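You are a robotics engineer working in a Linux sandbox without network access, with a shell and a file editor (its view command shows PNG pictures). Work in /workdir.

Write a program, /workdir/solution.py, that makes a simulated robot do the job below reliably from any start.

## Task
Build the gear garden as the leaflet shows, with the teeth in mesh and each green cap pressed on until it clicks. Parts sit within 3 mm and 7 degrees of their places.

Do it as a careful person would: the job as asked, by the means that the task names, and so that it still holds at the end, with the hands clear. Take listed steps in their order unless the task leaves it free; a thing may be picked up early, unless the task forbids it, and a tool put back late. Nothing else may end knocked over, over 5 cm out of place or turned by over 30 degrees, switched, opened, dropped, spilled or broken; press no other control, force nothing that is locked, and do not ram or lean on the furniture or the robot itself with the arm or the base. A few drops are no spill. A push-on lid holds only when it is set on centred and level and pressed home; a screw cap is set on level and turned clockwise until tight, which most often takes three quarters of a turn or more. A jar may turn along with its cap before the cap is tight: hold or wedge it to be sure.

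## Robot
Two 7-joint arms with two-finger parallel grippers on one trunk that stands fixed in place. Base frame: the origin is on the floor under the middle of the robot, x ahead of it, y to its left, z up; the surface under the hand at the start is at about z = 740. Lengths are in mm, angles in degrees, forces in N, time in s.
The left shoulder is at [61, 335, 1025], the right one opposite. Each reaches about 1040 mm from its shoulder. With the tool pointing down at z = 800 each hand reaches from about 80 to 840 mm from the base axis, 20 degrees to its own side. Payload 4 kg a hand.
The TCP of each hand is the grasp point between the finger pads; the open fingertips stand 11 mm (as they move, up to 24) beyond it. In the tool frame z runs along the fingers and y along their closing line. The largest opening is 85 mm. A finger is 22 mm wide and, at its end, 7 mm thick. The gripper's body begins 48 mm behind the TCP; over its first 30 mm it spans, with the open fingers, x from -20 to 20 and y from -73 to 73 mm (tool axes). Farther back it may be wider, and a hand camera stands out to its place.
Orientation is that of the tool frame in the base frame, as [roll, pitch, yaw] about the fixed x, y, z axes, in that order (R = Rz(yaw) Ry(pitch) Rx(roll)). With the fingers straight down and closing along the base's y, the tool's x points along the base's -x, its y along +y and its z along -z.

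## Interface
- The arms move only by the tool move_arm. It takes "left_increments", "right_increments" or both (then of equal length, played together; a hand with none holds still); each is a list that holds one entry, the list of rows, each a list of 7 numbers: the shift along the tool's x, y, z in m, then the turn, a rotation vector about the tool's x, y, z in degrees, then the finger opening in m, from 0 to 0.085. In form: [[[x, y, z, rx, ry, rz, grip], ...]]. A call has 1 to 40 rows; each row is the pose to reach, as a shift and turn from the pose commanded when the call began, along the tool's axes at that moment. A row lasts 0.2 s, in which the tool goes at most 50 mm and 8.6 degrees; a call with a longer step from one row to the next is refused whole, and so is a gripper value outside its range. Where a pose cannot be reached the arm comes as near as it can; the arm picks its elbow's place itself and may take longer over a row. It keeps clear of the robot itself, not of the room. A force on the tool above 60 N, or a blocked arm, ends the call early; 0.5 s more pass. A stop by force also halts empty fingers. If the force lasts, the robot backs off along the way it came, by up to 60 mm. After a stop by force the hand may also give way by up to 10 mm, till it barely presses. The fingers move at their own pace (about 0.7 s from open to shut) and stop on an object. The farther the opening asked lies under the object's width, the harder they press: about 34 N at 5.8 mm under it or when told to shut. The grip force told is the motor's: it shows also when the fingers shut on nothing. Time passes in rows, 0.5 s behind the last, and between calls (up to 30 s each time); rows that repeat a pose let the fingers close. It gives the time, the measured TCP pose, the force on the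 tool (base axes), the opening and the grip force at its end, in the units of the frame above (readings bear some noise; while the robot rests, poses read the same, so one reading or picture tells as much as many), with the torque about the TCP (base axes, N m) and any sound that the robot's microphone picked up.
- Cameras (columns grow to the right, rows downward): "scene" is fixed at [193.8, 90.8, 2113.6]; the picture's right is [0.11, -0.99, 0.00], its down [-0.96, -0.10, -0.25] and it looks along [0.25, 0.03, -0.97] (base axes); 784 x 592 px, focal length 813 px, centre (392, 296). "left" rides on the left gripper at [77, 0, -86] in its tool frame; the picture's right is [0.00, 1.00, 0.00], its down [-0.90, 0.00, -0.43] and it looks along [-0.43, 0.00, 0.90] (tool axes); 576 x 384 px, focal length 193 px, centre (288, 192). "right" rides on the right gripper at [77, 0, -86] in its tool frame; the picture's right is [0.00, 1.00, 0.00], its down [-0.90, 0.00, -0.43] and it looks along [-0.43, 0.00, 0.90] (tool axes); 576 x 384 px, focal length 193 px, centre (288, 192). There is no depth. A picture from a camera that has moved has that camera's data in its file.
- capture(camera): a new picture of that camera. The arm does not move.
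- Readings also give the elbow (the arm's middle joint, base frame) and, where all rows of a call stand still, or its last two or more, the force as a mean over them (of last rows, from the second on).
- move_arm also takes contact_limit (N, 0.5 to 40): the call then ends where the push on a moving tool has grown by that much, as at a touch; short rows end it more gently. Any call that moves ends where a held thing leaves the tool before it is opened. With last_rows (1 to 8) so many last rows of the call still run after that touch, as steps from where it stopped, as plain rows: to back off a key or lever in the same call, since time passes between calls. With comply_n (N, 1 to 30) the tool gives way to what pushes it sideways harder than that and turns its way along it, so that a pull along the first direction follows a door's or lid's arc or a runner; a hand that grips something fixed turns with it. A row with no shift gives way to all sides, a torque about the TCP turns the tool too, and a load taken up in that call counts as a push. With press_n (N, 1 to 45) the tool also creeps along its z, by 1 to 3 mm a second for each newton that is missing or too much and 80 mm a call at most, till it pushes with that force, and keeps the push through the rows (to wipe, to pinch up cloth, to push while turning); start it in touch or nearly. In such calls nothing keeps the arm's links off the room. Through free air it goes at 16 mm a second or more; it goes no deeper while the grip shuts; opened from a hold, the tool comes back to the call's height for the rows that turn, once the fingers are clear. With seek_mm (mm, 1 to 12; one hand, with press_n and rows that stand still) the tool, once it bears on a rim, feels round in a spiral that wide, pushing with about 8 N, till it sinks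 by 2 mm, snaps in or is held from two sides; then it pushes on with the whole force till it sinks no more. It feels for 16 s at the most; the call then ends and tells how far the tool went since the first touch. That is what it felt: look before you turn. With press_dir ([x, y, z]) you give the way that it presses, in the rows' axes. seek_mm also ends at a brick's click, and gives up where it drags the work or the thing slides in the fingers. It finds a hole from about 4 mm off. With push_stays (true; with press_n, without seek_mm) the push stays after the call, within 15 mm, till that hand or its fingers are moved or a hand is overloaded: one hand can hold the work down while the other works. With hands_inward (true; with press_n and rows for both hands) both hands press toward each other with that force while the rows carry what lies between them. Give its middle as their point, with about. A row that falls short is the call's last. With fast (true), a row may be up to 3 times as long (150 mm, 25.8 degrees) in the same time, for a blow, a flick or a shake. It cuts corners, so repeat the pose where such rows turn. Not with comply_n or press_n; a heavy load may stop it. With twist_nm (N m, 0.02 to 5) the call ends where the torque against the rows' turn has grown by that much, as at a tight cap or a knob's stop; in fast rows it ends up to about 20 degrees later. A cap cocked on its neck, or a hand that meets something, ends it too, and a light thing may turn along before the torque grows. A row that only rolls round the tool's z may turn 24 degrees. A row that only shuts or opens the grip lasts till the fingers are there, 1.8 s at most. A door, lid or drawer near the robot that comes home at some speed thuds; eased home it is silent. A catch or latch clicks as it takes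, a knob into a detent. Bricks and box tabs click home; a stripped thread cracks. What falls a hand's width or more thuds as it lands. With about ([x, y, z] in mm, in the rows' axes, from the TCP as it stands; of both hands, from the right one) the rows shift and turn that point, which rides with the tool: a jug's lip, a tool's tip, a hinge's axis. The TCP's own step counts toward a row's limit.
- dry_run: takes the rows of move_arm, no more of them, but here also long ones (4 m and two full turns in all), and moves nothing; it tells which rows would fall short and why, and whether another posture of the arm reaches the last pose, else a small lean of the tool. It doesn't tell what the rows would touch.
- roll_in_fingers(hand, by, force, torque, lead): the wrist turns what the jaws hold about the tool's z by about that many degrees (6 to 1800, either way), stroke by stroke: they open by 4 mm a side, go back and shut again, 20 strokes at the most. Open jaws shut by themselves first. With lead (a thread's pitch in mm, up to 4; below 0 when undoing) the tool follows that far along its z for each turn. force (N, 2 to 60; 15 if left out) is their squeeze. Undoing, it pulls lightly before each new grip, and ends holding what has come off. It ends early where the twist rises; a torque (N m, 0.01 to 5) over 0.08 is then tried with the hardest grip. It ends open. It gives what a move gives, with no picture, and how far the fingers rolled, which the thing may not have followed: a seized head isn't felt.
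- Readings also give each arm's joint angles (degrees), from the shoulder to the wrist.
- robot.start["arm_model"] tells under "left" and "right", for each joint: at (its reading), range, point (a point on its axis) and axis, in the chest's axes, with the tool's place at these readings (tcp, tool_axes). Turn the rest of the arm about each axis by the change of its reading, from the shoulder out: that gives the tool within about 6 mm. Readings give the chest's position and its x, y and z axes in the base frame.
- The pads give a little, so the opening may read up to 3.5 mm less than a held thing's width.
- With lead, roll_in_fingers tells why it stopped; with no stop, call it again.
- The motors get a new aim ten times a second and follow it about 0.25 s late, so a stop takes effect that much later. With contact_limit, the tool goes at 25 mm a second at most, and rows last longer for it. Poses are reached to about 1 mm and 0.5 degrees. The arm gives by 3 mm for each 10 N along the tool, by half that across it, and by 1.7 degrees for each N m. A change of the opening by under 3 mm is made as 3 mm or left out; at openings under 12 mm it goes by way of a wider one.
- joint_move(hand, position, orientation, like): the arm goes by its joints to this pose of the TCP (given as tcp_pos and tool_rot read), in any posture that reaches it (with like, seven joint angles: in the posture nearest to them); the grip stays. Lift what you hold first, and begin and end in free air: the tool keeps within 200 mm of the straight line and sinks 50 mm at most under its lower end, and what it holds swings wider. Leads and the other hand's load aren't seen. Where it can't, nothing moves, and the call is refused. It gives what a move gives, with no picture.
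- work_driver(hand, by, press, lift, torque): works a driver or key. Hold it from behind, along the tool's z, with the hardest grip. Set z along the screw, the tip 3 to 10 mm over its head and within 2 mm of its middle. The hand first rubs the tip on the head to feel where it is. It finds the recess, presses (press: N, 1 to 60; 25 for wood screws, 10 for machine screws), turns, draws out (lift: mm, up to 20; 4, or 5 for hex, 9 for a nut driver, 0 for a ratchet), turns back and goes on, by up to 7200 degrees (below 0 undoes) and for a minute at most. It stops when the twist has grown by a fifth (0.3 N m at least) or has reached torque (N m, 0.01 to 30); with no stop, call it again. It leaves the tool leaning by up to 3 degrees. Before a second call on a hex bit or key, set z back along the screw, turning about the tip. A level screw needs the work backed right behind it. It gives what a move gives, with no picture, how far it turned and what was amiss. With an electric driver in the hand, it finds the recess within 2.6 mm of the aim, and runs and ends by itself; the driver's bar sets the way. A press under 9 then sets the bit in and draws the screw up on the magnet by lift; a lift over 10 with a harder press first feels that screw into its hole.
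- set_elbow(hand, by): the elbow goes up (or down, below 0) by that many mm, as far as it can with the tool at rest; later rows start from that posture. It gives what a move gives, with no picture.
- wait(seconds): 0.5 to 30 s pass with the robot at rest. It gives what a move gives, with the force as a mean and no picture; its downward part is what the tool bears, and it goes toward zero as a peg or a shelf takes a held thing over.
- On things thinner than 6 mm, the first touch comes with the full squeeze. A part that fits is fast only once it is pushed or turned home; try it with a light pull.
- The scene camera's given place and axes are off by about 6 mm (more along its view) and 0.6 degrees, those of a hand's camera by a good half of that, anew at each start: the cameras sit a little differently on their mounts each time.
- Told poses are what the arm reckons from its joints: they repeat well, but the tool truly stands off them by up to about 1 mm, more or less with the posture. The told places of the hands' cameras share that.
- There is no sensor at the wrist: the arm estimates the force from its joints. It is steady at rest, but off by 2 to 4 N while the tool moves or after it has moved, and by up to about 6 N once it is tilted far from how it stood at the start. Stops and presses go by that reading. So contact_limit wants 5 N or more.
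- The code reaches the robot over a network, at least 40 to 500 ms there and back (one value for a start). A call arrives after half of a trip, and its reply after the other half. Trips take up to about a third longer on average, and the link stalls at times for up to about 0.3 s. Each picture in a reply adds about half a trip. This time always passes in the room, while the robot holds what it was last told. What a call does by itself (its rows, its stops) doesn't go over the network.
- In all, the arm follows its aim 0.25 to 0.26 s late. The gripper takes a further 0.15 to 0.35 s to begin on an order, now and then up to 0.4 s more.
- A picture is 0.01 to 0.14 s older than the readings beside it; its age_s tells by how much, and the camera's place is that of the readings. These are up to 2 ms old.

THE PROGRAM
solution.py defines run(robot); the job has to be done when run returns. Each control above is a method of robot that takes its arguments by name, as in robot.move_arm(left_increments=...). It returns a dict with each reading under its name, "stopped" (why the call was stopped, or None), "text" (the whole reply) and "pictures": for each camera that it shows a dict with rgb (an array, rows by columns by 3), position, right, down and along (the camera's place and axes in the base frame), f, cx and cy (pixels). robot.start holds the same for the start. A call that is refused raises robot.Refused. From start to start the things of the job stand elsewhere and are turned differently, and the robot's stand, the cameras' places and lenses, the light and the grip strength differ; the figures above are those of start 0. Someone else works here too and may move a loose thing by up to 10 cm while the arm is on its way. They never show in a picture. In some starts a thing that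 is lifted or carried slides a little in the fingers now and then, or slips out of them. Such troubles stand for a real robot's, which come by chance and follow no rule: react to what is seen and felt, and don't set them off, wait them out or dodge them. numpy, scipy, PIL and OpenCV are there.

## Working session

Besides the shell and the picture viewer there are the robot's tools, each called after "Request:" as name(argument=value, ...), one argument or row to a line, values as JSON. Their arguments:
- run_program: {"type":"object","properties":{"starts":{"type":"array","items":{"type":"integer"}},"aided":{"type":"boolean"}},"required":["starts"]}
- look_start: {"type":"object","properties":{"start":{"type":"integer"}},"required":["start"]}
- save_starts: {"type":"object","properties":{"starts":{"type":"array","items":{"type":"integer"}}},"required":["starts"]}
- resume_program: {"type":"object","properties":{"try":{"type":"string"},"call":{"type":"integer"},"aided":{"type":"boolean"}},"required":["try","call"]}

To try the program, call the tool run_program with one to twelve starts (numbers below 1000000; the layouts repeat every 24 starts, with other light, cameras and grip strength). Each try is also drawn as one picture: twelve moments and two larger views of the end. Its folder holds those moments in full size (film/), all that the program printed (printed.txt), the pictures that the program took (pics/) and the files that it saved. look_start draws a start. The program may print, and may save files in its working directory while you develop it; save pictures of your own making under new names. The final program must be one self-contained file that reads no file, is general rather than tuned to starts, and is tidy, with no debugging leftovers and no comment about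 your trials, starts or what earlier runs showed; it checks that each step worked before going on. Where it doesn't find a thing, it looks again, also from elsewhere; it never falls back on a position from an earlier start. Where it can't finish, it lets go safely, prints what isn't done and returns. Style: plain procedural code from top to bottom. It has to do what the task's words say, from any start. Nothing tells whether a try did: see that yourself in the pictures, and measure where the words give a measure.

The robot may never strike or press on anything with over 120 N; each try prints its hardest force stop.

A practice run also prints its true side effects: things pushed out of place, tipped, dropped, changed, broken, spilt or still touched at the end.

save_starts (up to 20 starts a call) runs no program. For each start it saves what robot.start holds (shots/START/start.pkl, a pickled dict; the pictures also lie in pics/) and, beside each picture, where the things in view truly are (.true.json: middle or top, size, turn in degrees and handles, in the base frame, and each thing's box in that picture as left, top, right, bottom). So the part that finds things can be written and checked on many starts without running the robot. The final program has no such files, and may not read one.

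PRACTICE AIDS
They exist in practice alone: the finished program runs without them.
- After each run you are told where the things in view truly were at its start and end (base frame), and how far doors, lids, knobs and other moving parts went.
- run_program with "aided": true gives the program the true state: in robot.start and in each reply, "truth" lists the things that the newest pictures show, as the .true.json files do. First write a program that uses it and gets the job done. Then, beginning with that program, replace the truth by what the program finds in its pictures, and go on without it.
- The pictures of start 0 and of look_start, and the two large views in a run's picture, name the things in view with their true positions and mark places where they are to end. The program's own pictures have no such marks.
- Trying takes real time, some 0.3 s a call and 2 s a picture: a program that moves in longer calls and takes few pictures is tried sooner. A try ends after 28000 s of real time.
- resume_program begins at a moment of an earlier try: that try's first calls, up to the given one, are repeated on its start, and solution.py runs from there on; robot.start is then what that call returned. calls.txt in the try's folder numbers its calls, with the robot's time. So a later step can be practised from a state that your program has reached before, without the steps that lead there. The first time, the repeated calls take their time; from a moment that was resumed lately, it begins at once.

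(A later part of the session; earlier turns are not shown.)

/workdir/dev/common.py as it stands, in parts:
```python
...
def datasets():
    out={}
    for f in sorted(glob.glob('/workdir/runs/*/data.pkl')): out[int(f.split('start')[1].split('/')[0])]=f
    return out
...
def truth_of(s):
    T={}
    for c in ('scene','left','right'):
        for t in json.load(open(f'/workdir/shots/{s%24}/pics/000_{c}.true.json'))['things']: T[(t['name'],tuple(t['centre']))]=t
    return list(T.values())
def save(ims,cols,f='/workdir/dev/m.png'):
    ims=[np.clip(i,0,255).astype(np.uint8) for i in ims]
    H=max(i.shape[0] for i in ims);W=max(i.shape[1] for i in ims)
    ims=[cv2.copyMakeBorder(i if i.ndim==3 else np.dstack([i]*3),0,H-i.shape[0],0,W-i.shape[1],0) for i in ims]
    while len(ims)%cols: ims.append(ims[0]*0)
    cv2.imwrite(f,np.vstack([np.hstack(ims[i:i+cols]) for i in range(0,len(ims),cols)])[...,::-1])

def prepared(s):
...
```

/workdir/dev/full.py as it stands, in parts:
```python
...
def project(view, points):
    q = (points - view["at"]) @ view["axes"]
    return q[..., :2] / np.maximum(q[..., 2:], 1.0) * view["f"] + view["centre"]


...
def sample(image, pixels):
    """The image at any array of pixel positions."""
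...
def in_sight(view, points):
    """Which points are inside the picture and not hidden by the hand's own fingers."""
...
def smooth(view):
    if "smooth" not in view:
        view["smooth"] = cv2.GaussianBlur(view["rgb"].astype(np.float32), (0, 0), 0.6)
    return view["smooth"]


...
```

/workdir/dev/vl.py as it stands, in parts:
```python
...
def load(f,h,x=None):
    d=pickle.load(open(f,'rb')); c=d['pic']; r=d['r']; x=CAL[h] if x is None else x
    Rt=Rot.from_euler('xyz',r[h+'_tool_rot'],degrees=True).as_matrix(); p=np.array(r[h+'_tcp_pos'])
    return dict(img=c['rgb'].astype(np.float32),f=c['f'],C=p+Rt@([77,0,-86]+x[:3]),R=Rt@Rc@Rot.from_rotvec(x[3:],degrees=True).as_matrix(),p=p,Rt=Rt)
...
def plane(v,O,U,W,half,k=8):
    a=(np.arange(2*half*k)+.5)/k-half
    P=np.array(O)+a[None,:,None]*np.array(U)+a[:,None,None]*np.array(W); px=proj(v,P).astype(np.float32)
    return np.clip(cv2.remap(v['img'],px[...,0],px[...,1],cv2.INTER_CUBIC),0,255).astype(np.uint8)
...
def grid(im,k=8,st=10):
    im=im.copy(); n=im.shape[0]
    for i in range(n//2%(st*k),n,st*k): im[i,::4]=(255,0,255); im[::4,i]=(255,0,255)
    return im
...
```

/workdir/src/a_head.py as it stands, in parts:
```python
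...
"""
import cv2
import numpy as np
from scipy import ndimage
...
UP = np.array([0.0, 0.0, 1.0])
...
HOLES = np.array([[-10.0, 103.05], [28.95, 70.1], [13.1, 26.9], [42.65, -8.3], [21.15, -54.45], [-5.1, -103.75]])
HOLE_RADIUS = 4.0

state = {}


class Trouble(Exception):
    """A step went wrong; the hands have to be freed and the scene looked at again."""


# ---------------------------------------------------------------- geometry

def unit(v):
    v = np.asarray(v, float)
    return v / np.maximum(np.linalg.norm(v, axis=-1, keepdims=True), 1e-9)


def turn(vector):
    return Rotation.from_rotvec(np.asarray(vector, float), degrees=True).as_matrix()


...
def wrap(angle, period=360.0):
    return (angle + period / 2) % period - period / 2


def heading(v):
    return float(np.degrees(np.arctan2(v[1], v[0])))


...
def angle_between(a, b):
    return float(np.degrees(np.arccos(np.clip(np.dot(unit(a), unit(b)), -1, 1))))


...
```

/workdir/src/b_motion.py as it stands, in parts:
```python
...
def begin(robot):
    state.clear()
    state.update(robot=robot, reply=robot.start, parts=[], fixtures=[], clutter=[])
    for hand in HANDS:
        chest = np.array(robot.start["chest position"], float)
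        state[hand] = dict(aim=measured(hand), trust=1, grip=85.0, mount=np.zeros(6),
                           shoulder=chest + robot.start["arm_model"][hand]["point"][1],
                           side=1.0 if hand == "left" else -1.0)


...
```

```bash
cd /workdir && cat runs/013_start6/log.txt | cut -c1-330
```

```text
(array([594.33, 165.  , 770.88]), array([[ 1.,  0.,  0.],
       [-0.,  1.,  0.],
       [ 0.,  0.,  1.]])) [ 0.67  4.05  0.48 -0.06  0.24  0.04]
pick wooden axle [495.0, -78.0, 774.0] 11.0
11 gripped [495.1 -77.8 794.5] F [-0.9 -1.5  2.1] gap 11.6 27.1  []
12 lifted [495.1 -78.1 865.1] F [ 0.  -0.6  1.7] gap 11.6 26.4  []
   xy off [-0.4   0.21]
13 down [623.7 235.3 803.6] F [ 1.4 -0.3  1.2] gap 11.6 26.9 stopped in row 11 (left hand): the force on the to []
14 open [622.7 235.3 803.6] F [1.3 0.4 0.8] gap 27.5 0.0  []
[('wooden axle', [624.0, 236.0, 783.0], 12.0, 0)]
pick wooden axle [428.0, -68.0, 765.0] 131.0
18 gripped [427.  -67.1 785.6] F [ 0.7 -0.2  2.3] gap 11.6 26.9  []
19 lifted [428.  -67.8 865.3] F [ 0.2 -0.1  1.5] gap 11.6 26.8  []
   xy off [-0.36  0.05]
20 down [583.9 267.9 803.3] F [ 0.1 -0.7  2. ] gap 11.6 27.1 stopped in row 11 (left hand): the force on the to []
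21 open [584.1 267.8 803.3] F [ 0.3 -0.8  1.7] gap 27.5 0.0  []
[('wooden axle', [624.0, 236.0, 783.0], 12.0, 0), ('wooden axle', [585.0, 268.0, 783.0], 132.0, 0)]
pick wooden axle [484.0, -145.0, 774.0] 163.0
25 gripped [ 484.  -144.9  793.5] F [-0.3 -0.8  1.7] gap 11.6 26.5  []
26 lifted [ 484.  -144.9  864.3] F [ 1.  -1.2  0.4] gap 11.6 27.3  []
   xy off [ 0.36 -0.29]
27 down [608.  191.8 802.4] F [ 0.9 -1.2  2.3] gap 11.6 26.8 stopped in row 11 (left hand): the force on the to []
28 open [607.9 191.8 802.4] F [ 0.4 -1.   2. ] gap 27.5 0.1  []
[('wooden axle', [624.0, 236.0, 783.0], 12.0, 0), ('wooden axle', [585.0, 268.0, 783.0], 132.0, 0), ('wooden axle', [608.0, 192.0, 783.0], 163.0, 0)]
pick yellow gear [741.0, 359.0, 761.0] 142.0
32 gripped [741.2 357.9 787. ] F [-0.2 -1.   1.4] gap 23.1 1.4  []
33 lifted [741.7 359.1 865.3] F [ 0.3 -1.1  0.7] gap 23.1 1.4  []
offset [0, 2.2, 0]
   xy off [ 0.4  -0.39]
34 down [623.9 236.5 810.4] F [ 1.2 -3.5  3.5] gap 23.1 2.1  []
offset [0, 1.2, 0]
   xy off [ 0.1  -0.29]
35 down [623.3 235.8 810.4] F [0.7 0.  5.1] gap 23.1 1.2  []
offset [2.2, 0, 0]
   xy off [0.1  0.01]
36 down [625.7 235.4 835.7] F [1.3 0.5 2.3] gap 23.1 1.7 stopped in row 9 (left hand): the force on the too []
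offset [1.2, 0, 0]
   xy off [-0.   -0.59]
37 down [624.2 234.9 810.3] F [ 0.6 -0.3  3.5] gap 23.1 0.7  []
offset [-1.2, 0, 0]
   xy off [0.1  0.01]
38 down [622.3 235.3 810.3] F [ 1.4 -1.   3.8] gap 23.1 1.6  []
offset [0, 0, 0]
   xy off [ 0.2  -0.19]
39 down [623.2 235.6 810.5] F [ 1.1 -0.8  4. ] gap 23.1 0.7  []
40 open [623.5 235.5 809.3] F [1.1 0.  2.7] gap 36.0 0.1  []
[('wooden axle', [624.0, 236.0, 783.0], 14.0, 0), ('wooden axle', [585.0, 268.0, 783.0], 132.0, 0), ('yellow gear', [624.0, 236.0, 787.0], 135.0, 0), ('wooden axle', [608.0, 192.0, 783.0], 163.0, 0)]
pick red gear [596.0, 482.0, 770.0] -79.0
44 gripped [596.  482.1 786.1] F [0.8 0.5 1.6] gap 23.1 2.2  []
45 lifted [596.4 481.9 864.8] F [ 0.8 -0.8  1. ] gap 23.1 2.9  []
mesh side 7.922332518390078
   xy off [-0.26  0.15]
46 down [584.4 268.7 820.4] F [0.2 0.  2.2] gap 23.6 3.5 stopped in row 17 (left hand): the force on the to []
   xy off [0.44 0.05]
47 down [584.6 267.9 810.6] F [ 1.2 -0.6  3.8] gap 23.1 3.0  []
   xy off [-0.36  0.35]
48 down [584.6 267.6 810.4] F [-0.4 -0.9  4.6] gap 23.1 2.8  []
49 open [584.8 267.6 809.5] F [ 0.9 -0.3  2. ] gap 36.0 0.0  []
[('wooden axle', [624.0, 236.0, 783.0], 13.0, 0), ('red gear', [586.0, 268.0, 796.0], 8.0, 0), ('wooden axle', [585.0, 268.0, 783.0], 136.0, 0), ('yellow gear', [625.0, 235.0, 787.0], 131.0, 0), ('wooden axle', [608.0, 192.0, 783.0], 163.0, 0)]
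pick axle cap [640.0, -56.0, 757.0] 128.0
53 gripped [640.  -56.1 778.1] F [ 0.4 -0.7  1.3] gap 20.1 26.9  []
54 lifted [640.1 -55.9 865.9] F [ 0.7 -0.4  1.4] gap 20.1 26.9  []
offset [0, 2.2, 0]
   xy off [-0.    0.41]
55 down [624.  236.6 837.1] F [ 0.4 -0.4  1.8] gap 20.1 26.6 stopped in row 4 (left hand): the force on the too []
offset [0, 1.2, 0]
   xy off [0.3  0.61]
56 down [623.2 236.  836.8] F [ 1.4 -0.5  2.1] gap 20.1 26.2 stopped in row 4 (left hand): the force on the too []
offset [2.2, 0, 0]
   xy off [-0.    0.21]
57 down [625.8 235.1 837.4] F [ 0.7 -0.6  2.9] gap 20.1 26.7 stopped in row 4 (left hand): the force on the too []
offset [1.2, 0, 0]
   xy off [ 0.1  -0.09]
58 down [624.7 234.5 830.4] F [ 0.5 -0.9  1.9] gap 20.1 27.1 stopped in row 7 (left hand): the force on the too []
offset [0, 0, 0]
   xy off [-0.3  -0.49]
59 down [624.1 234.5 830.7] F [0.1 0.5 1.4] gap 20.1 26.8 stopped in row 7 (left hand): the force on the too []
60 press 10 {} [624.9 234.3 830. ] F [-0.5  1.  10.7] gap 20.1 26.9  []
[625.0, 235.0, 810.0]
61 press 15 {} [625.9 234.8 826.4] F [-0.8  0.8 12.3] gap 19.6 26.8  []
[626.0, 235.0, 810.0]
62 press 20 {} [626.2 234.6 821.9] F [-1.   1.5 18.5] gap 19.6 26.6  ['heard: snap']
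[626.0, 235.0, 808.0]
63 press 25 {} [626.6 234.5 821.8] F [-3.5  1.  26.2] gap 19.6 26.4  []
[626.0, 235.0, 808.0]
64 press 30 {} [626.6 234.4 821.7] F [-3.9  1.1 30.4] gap 19.6 26.6  []
[626.0, 235.0, 808.0]
65 press 35 {} [626.9 234.3 821.7] F [-5.4  1.4 34.4] gap 19.6 26.6  []
[626.0, 235.0, 808.0]
66 press 40 {} [627.3 234.3 821.4] F [-7.4  1.8 40.6] gap 19.6 26.5  []
[627.0, 235.0, 808.0]
67 press 45 {} [627.8 234.4 821.1] F [-9.   2.1 45.2] gap 19.6 26.5  []
[627.0, 235.0, 808.0]
68 open [628.8 234.5 823.4] F [ 1.9 -0.4  1.1] gap 35.2 0.0  ['heard: pop']
[('wooden axle', [624.0, 235.0, 783.0], 12.0, 0), ('red gear', [586.0, 268.0, 796.0], 8.0, 0), ('wooden axle', [586.0, 268.0, 783.0], 136.0, 0), ('yellow gear', [624.0, 235.0, 787.0], 130.0, 0), ('wooden axle', [608.0, 192.0, 783.0], 163.0, 0), ('axle cap', [624.0, 235.0, 810.0], 113.0, 0)]
```

```bash
cd /workdir && cat dev/vl.py; ls runs/005_start0 runs/006_start0 runs/004_start0 | head -60; cat dev/e2.py
```

```text
import pickle,numpy as np,cv2,glob
from scipy.spatial.transform import Rotation as Rot
from scipy.optimize import least_squares
from scipy import ndimage as ndi
np.set_printoptions(precision=2,suppress=True,linewidth=200)
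al=np.array([-.4303,0,.9027]); Rc=np.array([[0,1,0],np.cross(al,[0,1,0]),al]).T
CAL={'left':np.array([-1.06,1.47,1.5,-0.02,0.28,0.28]),'right':np.array([2.1,-4.33,-5.38,0.22,0.58,-0.32])}
def load(f,h,x=None):
    d=pickle.load(open(f,'rb')); c=d['pic']; r=d['r']; x=CAL[h] if x is None else x
    Rt=Rot.from_euler('xyz',r[h+'_tool_rot'],degrees=True).as_matrix(); p=np.array(r[h+'_tcp_pos'])
    return dict(img=c['rgb'].astype(np.float32),f=c['f'],C=p+Rt@([77,0,-86]+x[:3]),R=Rt@Rc@Rot.from_rotvec(x[3:],degrees=True).as_matrix(),p=p,Rt=Rt)
def proj(v,P):
    q=(P-v['C'])@v['R']; return q[...,:2]/q[...,2:]*v['f']+(287.5,191.5)
def plane(v,O,U,W,half,k=8):
    a=(np.arange(2*half*k)+.5)/k-half
    P=np.array(O)+a[None,:,None]*np.array(U)+a[:,None,None]*np.array(W); px=proj(v,P).astype(np.float32)
    return np.clip(cv2.remap(v['img'],px[...,0],px[...,1],cv2.INTER_CUBIC),0,255).astype(np.uint8)
def facing(v,O,up,half,k=8):
    d=np.array(O)-v['C']; d/=np.linalg.norm(d); up=np.array(up,float); U=np.cross(d,up); U/=np.linalg.norm(U)
    return plane(v,O,U,-up,half,k)
def grid(im,k=8,st=10):
    im=im.copy(); n=im.shape[0]
    for i in range(n//2%(st*k),n,st*k): im[i,::4]=(255,0,255); im[::4,i]=(255,0,255)
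    return im
def save(ims,cols,f='dev/m.png'):
    ims=list(ims)
    while len(ims)%cols: ims.append(ims[0]*0)
    cv2.imwrite(f,np.vstack([np.hstack(ims[i:i+cols]) for i in range(0,len(ims),cols)])[...,::-1])
runs/004_start0:
blue.pkl
board1.pkl
board2.pkl
calls.txt
daisy.pkl
film
film.png
lying.pkl
pics
printed.txt
red.pkl
solution.py
yellow.pkl

runs/005_start0:
cal_left_00.pkl
cal_left_01.pkl
cal_left_02.pkl
cal_left_03.pkl
cal_left_04.pkl
cal_left_05.pkl
cal_left_06.pkl
cal_left_07.pkl
cal_left_08.pkl
cal_left_09.pkl
cal_left_10.pkl
cal_left_11.pkl
cal_right_12.pkl
cal_right_13.pkl
cal_right_14.pkl
cal_right_15.pkl
cal_right_16.pkl
cal_right_17.pkl
cal_right_18.pkl
cal_right_19.pkl
cal_right_20.pkl
cal_right_21.pkl
cal_right_22.pkl
cal_right_23.pkl
calls.txt
film
film.png
gear_00.pkl
gear_01.pkl
gear_02.pkl
gear_03.pkl
gear_04.pkl
gear_05.pkl
gear_06.pkl
gear_07.pkl
gear_08.pkl
grip_00.pkl
grip_12.pkl
grip_25.pkl
grip_40.pkl
grip_55.pkl
grip_70.pkl
grip_85.pkl
obj_00.pkl
def run(robot):
    S['robot']=robot; note(robot.start)
    i=0
    for h,sg in (('left',1),('right',-1)):
        for (x,y,z,yaw,pitch) in [(600,160,880,0,0),(600,160,810,0,0),(560,100,810,0,0),(600,220,810,0,-15),(620,160,830,-30*sg,0),(620,160,830,45*sg,0),(620,160,830,90*sg,0),(620,160,830,135*sg,0),(620,160,830,170*sg,0),(620,160,830,90*sg,-25),(620,160,830,0,20),(660,160,830,0,-25)]:
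            go(h,[x,y,z],down(yaw,pitch),hold=2); snap(h,'cal_%s_%02d'%(h,i)); i+=1
        go(h,[500,160,950],down())
        go(h,[450,450*sg,1000],down())
    h='right'
    go(h,[620,-105,900],down())
    for k,(x,y,z,yaw,pitch) in enumerate([(690,-105,830,0,0),(690,-105,820,-40,0),(628,-105,830,-90,0),(640,-110,820,-130,0),(560,-5,850,0,0),(560,-5,850,-90,0),(763,-95,830,0,0),(763,-95,830,-60,0),(720,37,800,0,0),(720,37,800,-70,0)]):
        go(h,[x,y,z],down(yaw,pitch),hold=2); snap(h,'obj_%02d'%k)
    go(h,[500,-300,1000],down())
    h='left'
    for k,(x,y,z,yaw,pitch) in enumerate([(700,364,830,0,0),(700,475,830,0,0),(530,420,820,0,0),(436,160,800,0,0),(600,300,850,0,0),(760,232,810,0,0),(760,398,810,0,0),(700,398,810,90,0),(700,398,810,170,0)]):
        go(h,[x,y,z],down(yaw,pitch),hold=2); snap(h,'gear_%02d'%k)
    go(h,[500,400,1000],down())
    for g in (85,70,55,40,25,12,0):
        go(h,[300,400,900],down(),grip=g,hold=4); snap(h,'grip_%02d'%g)
```

```bash
cd /workdir/dev && rm -f m.png && cat > t12.py <<'EOF'
from common import *
def crop(v,p,half=22,k=6):
    d=unit(p-v['at']); u=unit(np.cross(d,UP)); w=np.cross(d,u); a=(np.arange(2*half*k)+.5)/k-half
    px=project(v,p+a[None,:,None]*u+a[:,None,None]*w).astype(np.float32)
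    return cv2.remap(v['rgb'],px[...,0],px[...,1],cv2.INTER_CUBIC)
ims=[]
for s,p in ((10,(457,-237,750)),(19,(456,-241,750)),(4,(480,-193,757)),(4,(649,-176,757)),(4,(656,-79,757))):
    d=prepared(s); p=np.array(p,float)
    vs=sorted([v for v in d['survey']+d['cal'] if in_sight(v,p)],key=lambda v:np.linalg.norm(v['at']-p))[:7]
    ims+=[crop(v,p) for v in vs]+[crop(vs[0],p)*0]*(7-len(vs))
save(ims,7)
EOF
python t12.py
```

```text
(no output)
```

View /workdir/dev/m.png

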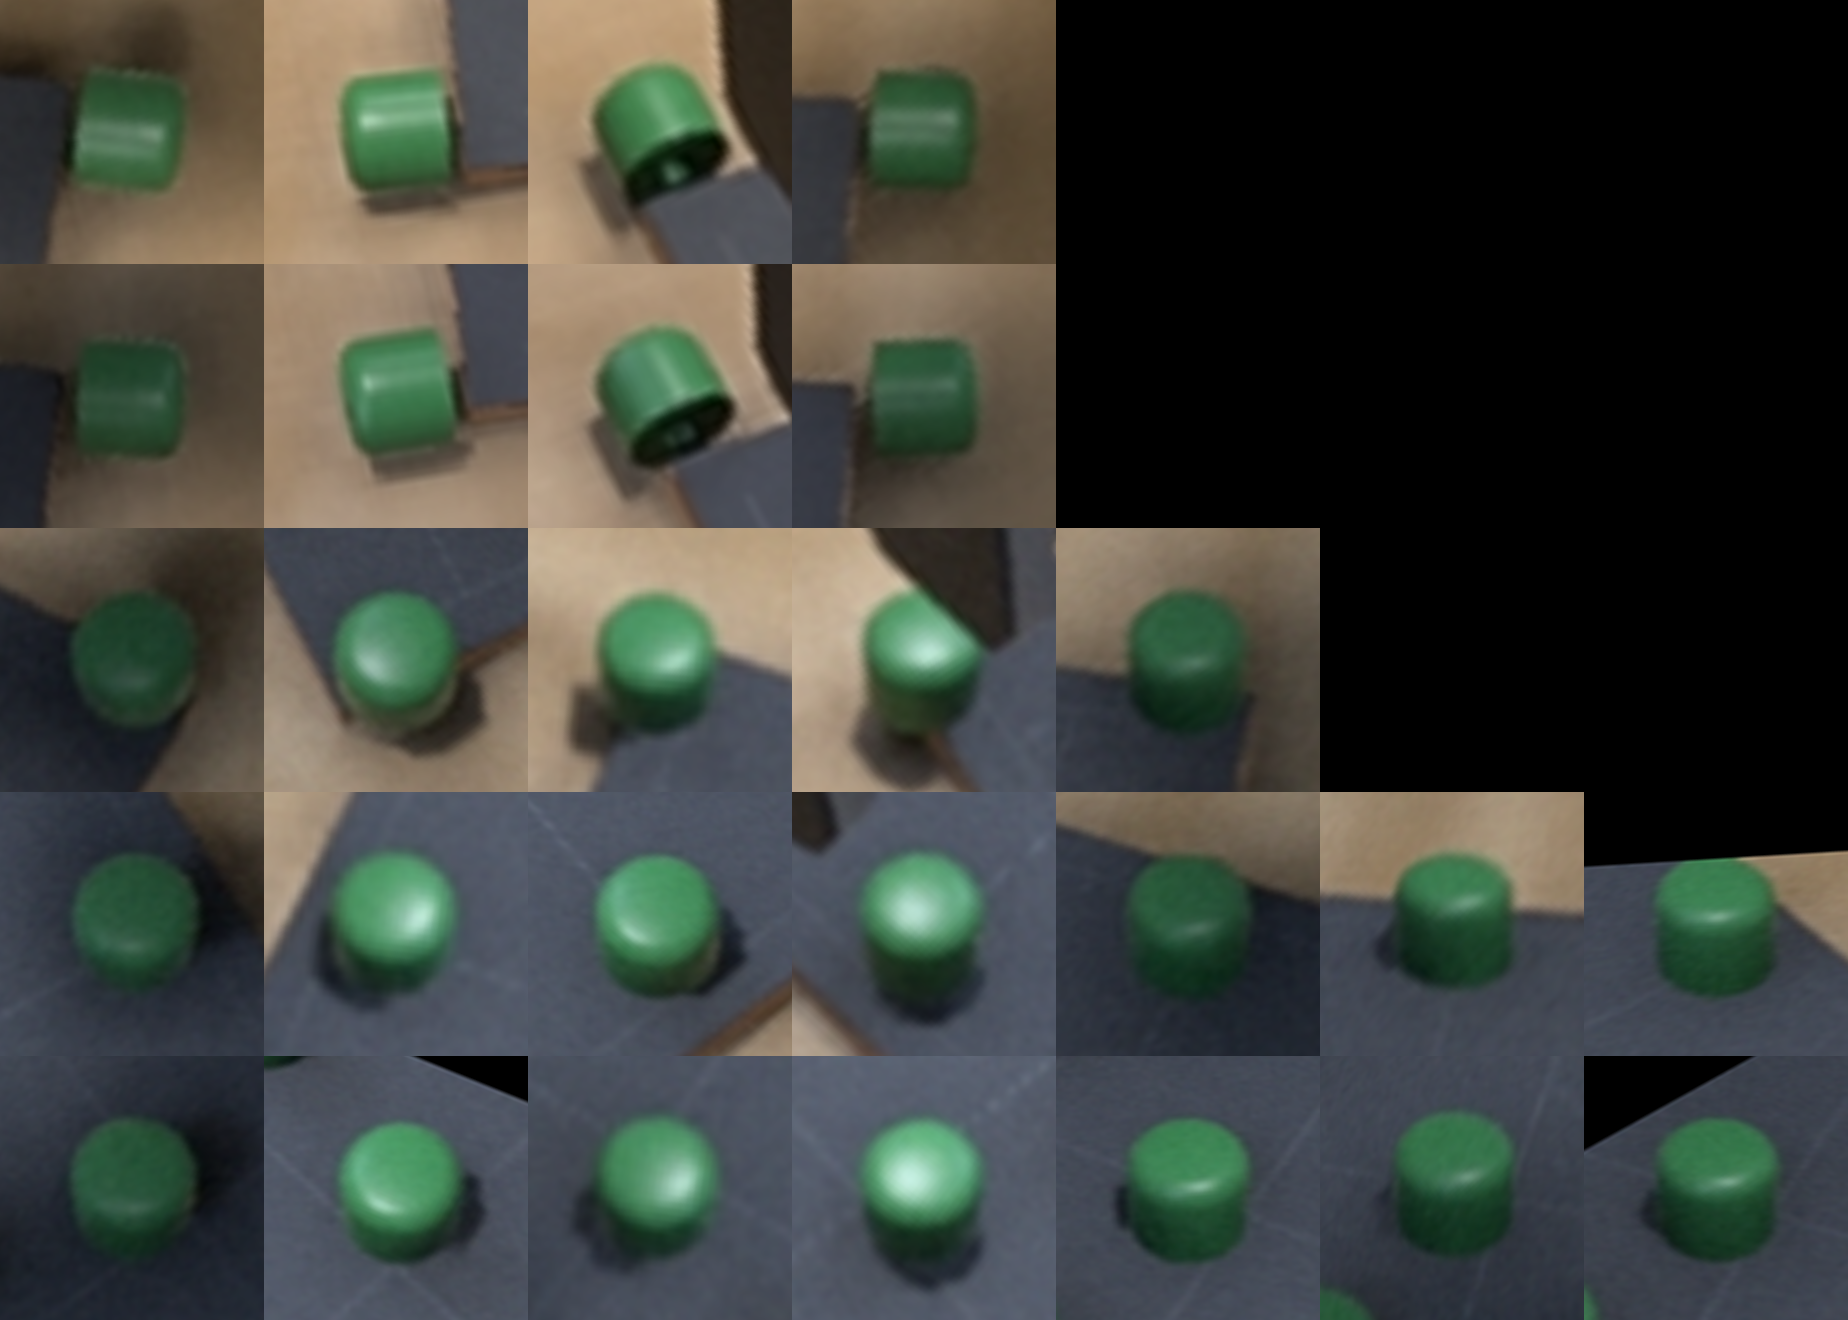

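```bash
cd /workdir && rm -f dev/m.png && cat > dev/t13.py <<'EOF'
import sys; sys.path.insert(0,'dev')
from vl import *
ims=[]
X=np.array([0,-1.,0]);Y=np.array([-1.,0,0])
for f,h,O in (('gear_00','left',(638,364,761)),('gear_05','left',(773,232,761)),('gear_06','left',(763,398,761)),('gear_01','left',(631,475,761)),('obj_06','right',(763,-95,769))):
    v=load('runs/005_start0/%s.pkl'%f,h); ims.append(grid(plane(v,O,X,Y,38,8)))
v=load('runs/005_start0/obj_00.pkl','right'); a=np.array([np.cos(np.radians(54))*np.sin(np.radians(100)),np.sin(np.radians(54))*np.sin(np.radians(100)),np.cos(np.radians(100))])
ims.append(grid(plane(v,(628,-105,757),X,Y,38,8)))
save(ims,3)
EOF
python dev/t13.py
```

```text
(no output)
```

View /workdir/dev/m.png

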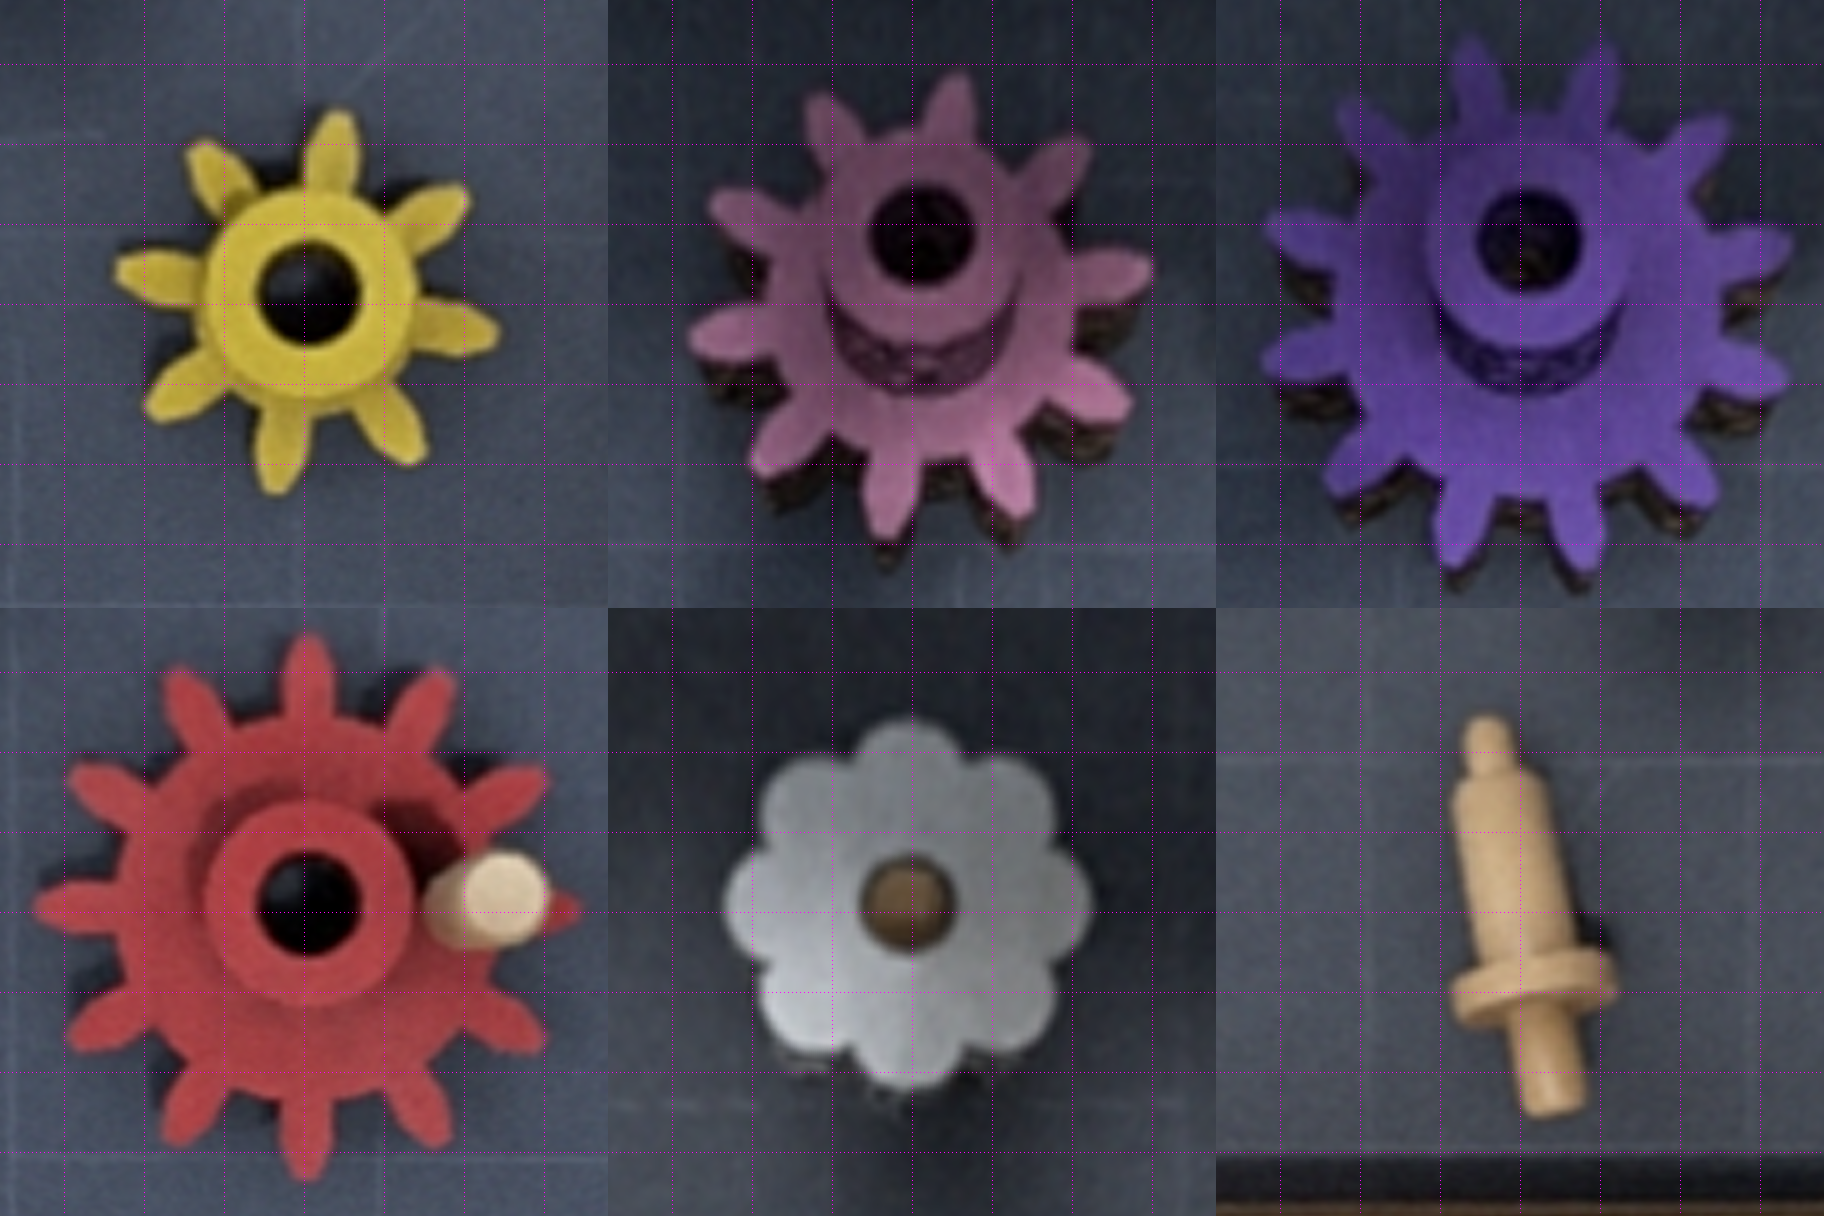

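```bash
cd /workdir && python - <<'EOF'
s=open('src/a_head.py').read()
s=s.replace('''HOLE_RADIUS = 4.0
''','''HOLE_RADIUS = 4.0
GEAR_ON_HOLE = ("red", "yellow", "blue", "orange", "purple", "pink")
TEETH = dict(red=12, yellow=8, blue=10, orange=8, purple=12, pink=10, daisy=8)
MODULE, GEAR_BODY, HUB_RADIUS, BORE_RADIUS = 5.0, 12.0, 12.0, 6.3
TOOTH_FLANK = np.array([[-6.0, 2.9], [-3.0, 3.45], [0.0, 3.2], [2.0, 2.4], [4.0, 1.3]])
KNOB_AT, KNOB_RADIUS, KNOB_TOP = 20.0, 4.5, 42.0
PETAL_AT, PETAL_RADIUS = 15.2, 7.3
PEG_LENGTH, COLLAR_TOP, SHAFT_TOP = 13.0, 17.0, 42.0
HEIGHT = dict(axle=50.0, cap=17.0, daisy=8.0, red=24.0, yellow=24.0, blue=16.0, orange=24.0, purple=24.0, pink=24.0)
# Radius and height along the outside of the turned parts, from the middle of the foot to the middle of the top.
PROFILE = dict(
    axle=np.array([[0, 0], [3.2, 0], [3.9, 0.8], [3.9, PEG_LENGTH], [10, PEG_LENGTH], [10, COLLAR_TOP],
                   [6, COLLAR_TOP], [6, 40.5], [4.5, SHAFT_TOP], [3, SHAFT_TOP], [3, 49], [2, 50], [0, 50]]),
    cap=np.array([[0, 0], [10, 0], [10, 13], [9.3, 15], [7.5, 16.2], [0, 17]]))
PAINT = dict(axle=(200, 160, 118), cap=(62, 140, 78), daisy=(225, 225, 225), red=(180, 58, 60), yellow=(208, 178, 50),
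             blue=(45, 100, 170), orange=(220, 115, 48), purple=(105, 68, 165), pink=(200, 115, 155))
''')
open('src/a_head.py','w').write(s)
EOF
cat > src/e_shapes.py <<'EOF'
# ---------------------------------------------------------------- shapes

def circle(radius, z, pitch):
    angles = np.linspace(0, 2 * np.pi, max(6, int(2 * np.pi * radius / pitch)), endpoint=False)
    return np.c_[radius * np.cos(angles), radius * np.sin(angles), np.full(len(angles), float(z))]


def spread(corners, pitch):
    """Evenly spaced points along a line through the corners, with the line's direction at each."""
    steps = np.diff(corners, axis=0)
    run = np.r_[0, np.cumsum(np.linalg.norm(steps, axis=1))]
    count = max(1, round(run[-1] / pitch))
    at = (np.arange(count) + 0.5) * run[-1] / count
    index = np.searchsorted(run, at) - 1
    return corners[index] + unit(steps)[index] * (at - run[index])[:, None], unit(steps)[index]


@cache
def rim_corners(kind):
    """The closed, anticlockwise outline of a gear's or the daisy's top face."""
    count = TEETH[kind]
    if kind == "daisy":
        angles = np.radians(np.linspace(-74, 74, 9))
        tooth = np.c_[PETAL_AT + PETAL_RADIUS * np.cos(angles), PETAL_RADIUS * np.sin(angles), np.full(9, HEIGHT[kind])]
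    else:
        radius, half = MODULE * count / 2 + TOOTH_FLANK[:, 0], TOOTH_FLANK[:, 1]
        flank = np.c_[np.sqrt(radius ** 2 - half ** 2), half, np.full(len(half), GEAR_BODY)]
        tooth = np.concatenate([flank * [1, -1, 1], flank[::-1]])
    corners = np.concatenate([tooth @ turn(UP * 360 * i / count).T for i in range(count)])
    return np.concatenate([corners, corners[:1]])


@cache
def flat_edges(kind):
    """Points along the painted faces' edges, with the direction of each edge; the paint lies to its left."""
    bore = circle(BORE_RADIUS, HEIGHT[kind], 2.0)
    points, along = spread(rim_corners(kind), 2.4)
    return np.concatenate([points, bore]), np.concatenate([along, unit(np.cross(bore, UP))])


@cache
def turned_edges(kind):
    """The places where a turned part can show an outline: along its sides and round its rims."""
    profile = PROFILE[kind]
    steps = np.diff(profile, axis=0)
    normals = unit(steps[:, ::-1] * [1, -1])
    sides, rims = [], []
    for i in range(len(steps)):
        if steps[i, 1] > 1.2:
            sides += [(*point, *normals[i]) for point in spread(profile[i:i + 2], 2.0)[0]]
        if i and steps[i - 1, 0] * steps[i, 1] > steps[i - 1, 1] * steps[i, 0]:
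            for point in circle(*profile[i], 1.6):
                outward = unit(point * [1, 1, 0])
                rims.append([point, np.cross(UP, outward)] + [outward * n[0] + UP * n[1] for n in normals[i - 1:i + 1]])
    return np.array(sides), np.array(rims)


def inside_part(kind, points):
    radius, z = np.hypot(points[..., 0], points[..., 1]), points[..., 2]
    if kind in PROFILE:
        profile = PROFILE[kind]
        return radius < np.interp(z, profile[:, 1] + 1e-4 * np.arange(len(profile)), profile[:, 0]) - 0.05
    inside = (radius < HUB_RADIUS + 0.8) & (z > GEAR_BODY) & (z < HEIGHT[kind])
    if kind == "red":
        inside |= (np.hypot(points[..., 0] - KNOB_AT, points[..., 1]) < KNOB_RADIUS + 0.8) & (z < KNOB_TOP)
    return inside


def outline(kind, pose, eye):
    """Points on a part's outline as seen from the eye, with the outward direction across the outline."""
    eye = (eye - pose[0]) @ pose[1]
    if kind in PROFILE:
        sides, rims = turned_edges(kind)
        facing = np.sum(rims[:, 2:] * (eye - rims[:, :1]), -1)
        rims = rims[facing[:, 0] * facing[:, 1] < 0]
        across = unit(np.cross(rims[:, 1], eye - rims[:, 0]))
        across *= np.sign(np.sum(across * (rims[:, 2] + rims[:, 3]), 1))[:, None]
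        cosine = (sides[:, 0] + sides[:, 3] / sides[:, 2] * (sides[:, 1] - eye[2])) / (np.hypot(*eye[:2]) + 1e-6)
        sides, angle = np.tile(sides[abs(cosine) < 1], (2, 1)), np.arccos(cosine[abs(cosine) < 1])
        angle = np.arctan2(eye[1], eye[0]) + np.r_[angle, -angle]
        outward = np.c_[np.cos(angle), np.sin(angle), 0 * angle]
        points = np.concatenate([rims[:, 0], outward * sides[:, :1] + UP * sides[:, 1:2]])
        across = np.concatenate([across, outward * sides[:, 2:3] + UP * sides[:, 3:]])
        reach = np.arange(-45.0, 46.0, 2.0) * (kind == "axle")
    else:
        points, along = flat_edges(kind)
        across = unit(np.cross(along, eye - points))
        reach = np.arange(1.0, 38.0, 3.0)
    rays = (points + 0.6 * across)[:, None] + unit(eye - points)[:, None] * reach[:, None]
    shown = ~inside_part(kind, rays).any(1)
    return pose[0] + points[shown] @ pose[1].T, across[shown] @ pose[1].T


@cache
def surface(kind):
    """Points all over a part."""
    if kind in PROFILE:
        return np.concatenate([circle(r, z, 0.9) for r, z in spread(PROFILE[kind], 0.9)[0]])
    rim = spread(rim_corners(kind), 0.9)[0]
    points = [rim * [share, share, 1] for share in np.arange(1.0, 0.3, -0.03)] + [rim * [1, 1, 0], rim * [1, 1, 0.5]]
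    points += [circle(r, HEIGHT[kind], 0.9) for r in np.arange(HUB_RADIUS, BORE_RADIUS, -0.8)]
    points += [circle(HUB_RADIUS, z, 0.9) for z in np.arange(GEAR_BODY, HEIGHT[kind], 2.0)]
    if kind == "red":
        points += [circle(r, z, 0.9) + [KNOB_AT, 0, 0] for r in (1, 2.2, 3.4, KNOB_RADIUS)
                   for z in np.arange(KNOB_TOP, GEAR_BODY, -2.0)]
    return np.concatenate(points)


def centre_of(kind, pose):
    return pose[0] + pose[1][:, 2] * HEIGHT[kind] / 2


def pose_about(kind, centre, axes):
    return centre - axes[:, 2] * HEIGHT[kind] / 2, axes


def tilt_of(pose):
    return angle_between(pose[1][:, 2], UP)


# ---------------------------------------------------------------- what stands on the table

def map_cells(points):
    cells = np.rint(points[..., :2] - MAP_CORNER).astype(int)
    return np.clip(cells[..., 0], 0, MAP_SIZE[0] - 1), np.clip(cells[..., 1], 0, MAP_SIZE[1] - 1)


def height_map(without=(), with_parts=True):
    """The height of everything that is known, at a pitch of 1 mm."""
    heights = np.full(MAP_SIZE, state["table"], np.float32)
    for corners, top in sorted(state["blocks"], key=lambda block: block[1]):
        cv2.fillConvexPoly(heights, np.rint(corners[:, 1::-1] - MAP_CORNER[::-1]).astype(np.int32), float(top))
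    for part in state["parts"] if with_parts else ():
        if not any(part is other for other in without):
            points = part["pose"][0] + surface(part["kind"]) @ part["pose"][1].T
            np.maximum.at(heights, map_cells(points), points[:, 2].astype(np.float32))
    return heights


def in_the_open(points, eye, heights):
    """Which points have nothing that is known between them and the eye."""
    rays = points[:, None] + unit(eye - points)[:, None] * np.arange(1.5, 80.0, 2.5)[:, None]
    return np.all(rays[..., 2] > heights[map_cells(rays)] - 1.5, 1)


EOF
cat > src/f_fit.py <<'EOF'
# ---------------------------------------------------------------- fitting a shape to pictures

def paint_image(view, kind):
    """The picture as an image in which this kind of part stands out; for bare wood it keeps all three colours."""
    if kind == "axle":
        return smooth(view)
    if kind not in view:
        paint = np.array(PAINT[kind], float)
        weights = np.array([0.5, 0, 0.5]) if kind == "daisy" else 1.5 * unit(paint - paint.mean())
        view[kind] = smooth(view) @ weights.astype(np.float32)
    return view[kind]


def edge_offsets(view, kind, pose, search, heights):
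    """For each visible outline point: where it is, the way across, how far off the picture's edge lies, how clear."""
    points, across = outline(kind, pose, view["at"])
    grain = np.linalg.norm(pose[0] - view["at"]) / view["f"]
    shown = in_sight(view, points + 1.2 * grain * across)
    if heights is not None:
        shown &= in_the_open(points + 0.8 * across, view["at"], heights)
    points, across = points[shown], across[shown]
    if len(points) < 8:
        return None
    steps = np.arange(-search - 1.0, search + 1.01, 0.25)
    along = np.cross(across, unit(view["at"] - points))
    lines = points[:, None] + across[:, None] * (grain * steps)[:, None]
    image = paint_image(view, kind)
    left, right = (sample(image, project(view, lines + side * grain * along[:, None])) for side in (-0.6, 0.6))
    profile = (left + right) / 2
    slope, skew = profile[:, :-6] - profile[:, 6:], 1.25 * (left - right)[:, 3:-3]
    if kind == "axle":
        slope, skew = np.linalg.norm(slope, axis=-1) / 1.5, np.linalg.norm(skew, axis=-1) / 1.5
    light = sample(smooth(view), project(view, points)).max(-1, keepdims=True) + 30
    contrast = np.maximum(slope - 1.2 * abs(skew), 0) / light
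    clearness = contrast / (contrast + 0.04)
    is_peak = (slope[:, 1:-1] >= slope[:, :-2]) & (slope[:, 1:-1] > slope[:, 2:])
    merit = is_peak * (clearness * contrast ** 0.25)[:, 1:-1] * np.exp(-(steps[4:-4] / search) ** 2)
    rows, best = np.arange(len(points)), merit.argmax(1) + 1
    before, at, after = (slope[rows, best + i] for i in (-1, 0, 1))
    offset = steps[best + 3] + 0.125 * np.clip((after - before) / np.maximum(2 * at - before - after, 1e-6), -1, 1)
    return points, across, offset * grain, clearness[rows, best] * (merit.max(1) > 0), grain


def fit_pose(kind, pose, views, heights, searches=(3.0, 2.0, 1.5, 1.25), leeway=(8, 8, 8, 15, 15, 15), frame=None):
    """Moves a part's outline onto the edges in the pictures. Gives the pose and how well the pictures bear it out.

    The leeway tells how far it may shift along and turn about the frame's axes."""
    frame = np.eye(3) if frame is None else frame
    stiffness = np.diag(1 / np.square(leeway))
    moved, support = np.zeros(6), 0.0
    for search in searches:
        found = [edge_offsets(view, kind, pose, search, heights) for view in views]
        found = [edges for edges in found if edges is not None]
        if not found:
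            return pose, 0.0
        points, across, offset, clearness = (np.concatenate([edges[i] for edges in found]) for i in range(4))
        grain = np.concatenate([np.full(len(edges[0]), edges[4]) for edges in found])
        centre = centre_of(kind, pose)
        slopes = np.c_[across @ frame, np.radians(np.cross(points - centre, across) @ frame)]
        step = np.zeros(6)
        for width in (0.7, 0.45, 0.3):
            error = (offset - slopes @ step) / grain
            weight = clearness / (1 + (error / (width * search)) ** 2) ** 2 / grain ** 2
            step = np.linalg.solve(slopes.T * weight @ slopes + stiffness, slopes.T * weight @ offset - stiffness @ moved)
        moved += step
        pose = pose_about(kind, centre + frame @ step[:3], turn(frame @ step[3:]) @ pose[1])
        support = float(np.mean(clearness * np.exp(-((offset - slopes @ step) / grain / 0.9) ** 2)))
    return pose, support


EOF
python - <<'EOF'
s=open('/workdir/src/a_head.py').read()
s=s.replace('import cv2\n','from functools import cache\n\nimport cv2\n',1)
s=s.replace('state = {}\n','MAP_CORNER, MAP_SIZE = np.array([100.0, -700.0]), (1000, 1600)\n\nstate = {}\n',1)
open('/workdir/src/a_head.py','w').write(s)
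s=open('/workdir/src/b_motion.py').read()
s=s.replace('parts=[], fixtures=[], clutter=[])','parts=[], blocks=[])')
open('/workdir/src/b_motion.py','w').write(s)
s=open('/workdir/dev/common.py').read()
s+='''

def kind_of(t): return {'wooden axle':'axle','axle cap':'cap','daisy disc':'daisy'}.get(t['name'],t['name'].split()[0])
def truth_pose(t):
    k=kind_of(t); R=turn(UP*t['yaw'])
    c=np.array(t['centre'],float)
    if k=='red': c[2]-=9
    return pose_about(k,c,R)
def crop(v,p,half=22,k=6,pose=None,kind=None,heights=None):
    d=unit(p-v['at']); u=unit(np.cross(d,UP+[.01,0,0])); w=np.cross(d,u); a=(np.arange(int(2*half*k))+.5)/k-half
    px=project(v,p+a[None,:,None]*u+a[:,None,None]*w).astype(np.float32)
    im=cv2.remap(v['rgb'],px[...,0],px[...,1],cv2.INTER_CUBIC)
    if pose is not None:
        e=edge_offsets(v,kind,pose,1.25,heights)
        if e is not None:
            for q,c in zip(e[0],e[3]):
                r=q-v['at']; q=v['at']+r*np.dot(p-v['at'],d)/np.dot(r,d)-p
                cv2.circle(im,(int((q@u+half)*k),int((q@w+half)*k)),1,(0,255,255) if c>.4 else (255,0,255),-1)
    return im
'''
open('/workdir/dev/common.py','w').write(s)
EOF
cd dev; cat > t14.py <<'EOF'
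from common import *
ims=[]
for s in datasets():
    d=prepared(s); H=height_map(); print('start',s,state['table'])
    for t in truth_of(s):
        k=kind_of(t)
        if t['tilt']>3 or k=='gears': continue
        pose=truth_pose(t); c=centre_of(k,pose)
        vs=sorted([v for v in d['survey']+d['cal'] if in_sight(v,c)],key=lambda v:np.linalg.norm(v['at']-c))[:4]
        t0=time.time(); p,sup=fit_pose(k,pose,vs,H)
        print(' ',k,centre_of(k,p)-c,'tilt %.1f yaw %.1f sup %.2f'%(tilt_of(p),wrap(heading(p[1][:,0])-t['yaw']),sup),'%.2fs'%(time.time()-t0))
        if s==23: ims+=[crop(v,c,36,3,p,k,H) for v in vs[:3]]
save(ims,9)
EOF
rm -f m.png; python t14.py
```

```text
start 10 740.2636767394428
  axle [-0.14 -0.23  0.45] tilt 1.5 yaw 0.0 sup 0.45 0.04s
  red [ 0.09  0.22 -0.14] tilt 0.2 yaw -0.0 sup 0.68 0.03s
  axle [-0.23 -0.11  0.15] tilt 0.9 yaw 0.0 sup 0.42 0.02s
  yellow [-0.   -0.09  0.07] tilt 0.2 yaw 0.0 sup 0.76 0.04s
  axle [0.08 0.44 0.5 ] tilt 1.1 yaw 0.0 sup 0.53 0.04s
  blue [ 0.02  0.05 -0.11] tilt 0.1 yaw -0.2 sup 0.67 0.04s
  orange [-0.2  -0.05 -0.48] tilt 0.7 yaw 0.1 sup 0.68 0.02s
  axle [0.23 0.01 0.57] tilt 0.6 yaw -0.0 sup 0.75 0.03s
  purple [0.21 0.18 0.19] tilt 0.1 yaw 0.1 sup 0.66 0.03s
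  axle [-0.06  0.12  0.41] tilt 0.4 yaw 0.0 sup 0.68 0.02s
  pink [ 0.03  0.05 -0.02] tilt 0.2 yaw -0.1 sup 0.60 0.03s
  daisy [-0.04  0.13  0.32] tilt 0.5 yaw 0.2 sup 0.86 0.02s
  cap [ 0.3   0.29 -0.05] tilt 8.2 yaw -0.3 sup 0.68 0.03s
  cap [0.08 0.36 0.68] tilt 5.8 yaw 0.1 sup 0.76 0.02s
start 19 739.8233556837959
  red [ 0.78 -0.18 -0.32] tilt 0.3 yaw -0.0 sup 0.67 0.03s
  yellow [ 0.82 -0.18 -0.46] tilt 0.4 yaw -0.3 sup 0.73 0.02s
  axle [ 0.06 -0.33 -0.13] tilt 0.6 yaw 0.0 sup 0.60 0.03s
  orange [ 0.69 -0.63 -1.1 ] tilt 2.1 yaw 0.2 sup 0.63 0.01s
  axle [-0.17 -0.08 -0.39] tilt 0.4 yaw -0.0 sup 0.65 0.02s
  purple [ 0.7  -0.11 -0.43] tilt 0.3 yaw -0.0 sup 0.64 0.02s
  axle [ 0.22 -0.71  0.76] tilt 1.8 yaw -0.0 sup 0.48 0.02s
  pink [ 0.52 -0.18 -0.44] tilt 0.5 yaw -0.3 sup 0.59 0.02s
  daisy [-0.26 -0.38 -0.05] tilt 1.0 yaw -0.1 sup 0.85 0.01s
  cap [-0.33  0.17  0.44] tilt 6.1 yaw -0.1 sup 0.66 0.02s
  cap [-0.35 -0.14  0.07] tilt 4.4 yaw -0.1 sup 0.70 0.01s
start 23 739.7239832952836
  axle [-0.64 -1.1  -0.77] tilt 1.2 yaw 0.0 sup 0.49 0.02s
  red [-0.36  0.32 -0.88] tilt 0.4 yaw -0.1 sup 0.59 0.03s
  axle [-0.25 -1.47 -1.43] tilt 0.3 yaw 0.0 sup 0.50 0.02s
  yellow [ 0.03  0.16 -1.44] tilt 0.5 yaw -0.5 sup 0.62 0.02s
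  axle [-0.3  -1.19  0.68] tilt 0.7 yaw 0.0 sup 0.51 0.02s
  blue [ 0.35 -0.02 -1.53] tilt 0.3 yaw -0.0 sup 0.59 0.02s
  axle [-0.69 -1.51 -0.29] tilt 0.4 yaw 0.0 sup 0.64 0.02s
  axle [-0.81 -0.73 -0.04] tilt 0.5 yaw -0.0 sup 0.45 0.02s
  axle [-0.02 -1.43 -0.81] tilt 1.1 yaw 0.0 sup 0.68 0.02s
  pink [-0.32  0.25 -0.26] tilt 0.7 yaw 0.0 sup 0.55 0.02s
  daisy [ 0.01 -2.21 -1.23] tilt 1.8 yaw -0.3 sup 0.77 0.02s
  cap [-0.15  0.36 -0.1 ] tilt 5.6 yaw -0.1 sup 0.74 0.02s
  cap [-0.21 -0.86 -0.79] tilt 10.8 yaw 0.0 sup 0.47 0.01s
  cap [-0.06 -2.06 -1.09] tilt 1.8 yaw 0.0 sup 0.65 0.02s
start 4 739.8764458712278
  red [-0.18 -0.7  -0.98] tilt 0.1 yaw -0.0 sup 0.72 0.05s
  axle [ 0.28 -0.28  1.12] tilt 1.0 yaw 0.0 sup 0.48 0.03s
  yellow [-0.18 -1.1  -0.81] tilt 0.2 yaw -0.0 sup 0.77 0.02s
  axle [-0.14 -0.89  0.58] tilt 1.2 yaw 0.0 sup 0.59 0.02s
  blue [-0.21 -0.66 -0.49] tilt 0.3 yaw -0.0 sup 0.69 0.02s
  axle [-0.29 -0.62 -0.85] tilt 0.4 yaw 0.0 sup 0.62 0.02s
  orange [-0.28 -0.69 -0.51] tilt 0.5 yaw -0.4 sup 0.76 0.02s
  purple [ 0.14 -0.54 -0.57] tilt 0.3 yaw -0.3 sup 0.69 0.02s
  axle [ 0.19 -0.4   0.21] tilt 0.2 yaw 0.0 sup 0.68 0.02s
  pink [-0.1  -0.56 -0.18] tilt 0.3 yaw -0.1 sup 0.60 0.02s
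  daisy [ 0.09 -0.69  0.55] tilt 0.9 yaw -0.0 sup 0.81 0.01s
  cap [-0.25 -0.49  0.72] tilt 4.1 yaw -0.0 sup 0.63 0.01s
  cap [-0.32 -0.31  0.5 ] tilt 6.5 yaw 0.0 sup 0.50 0.02s
  cap [ 0.11 -0.44  0.13] tilt 3.9 yaw -0.1 sup 0.61 0.01s
```

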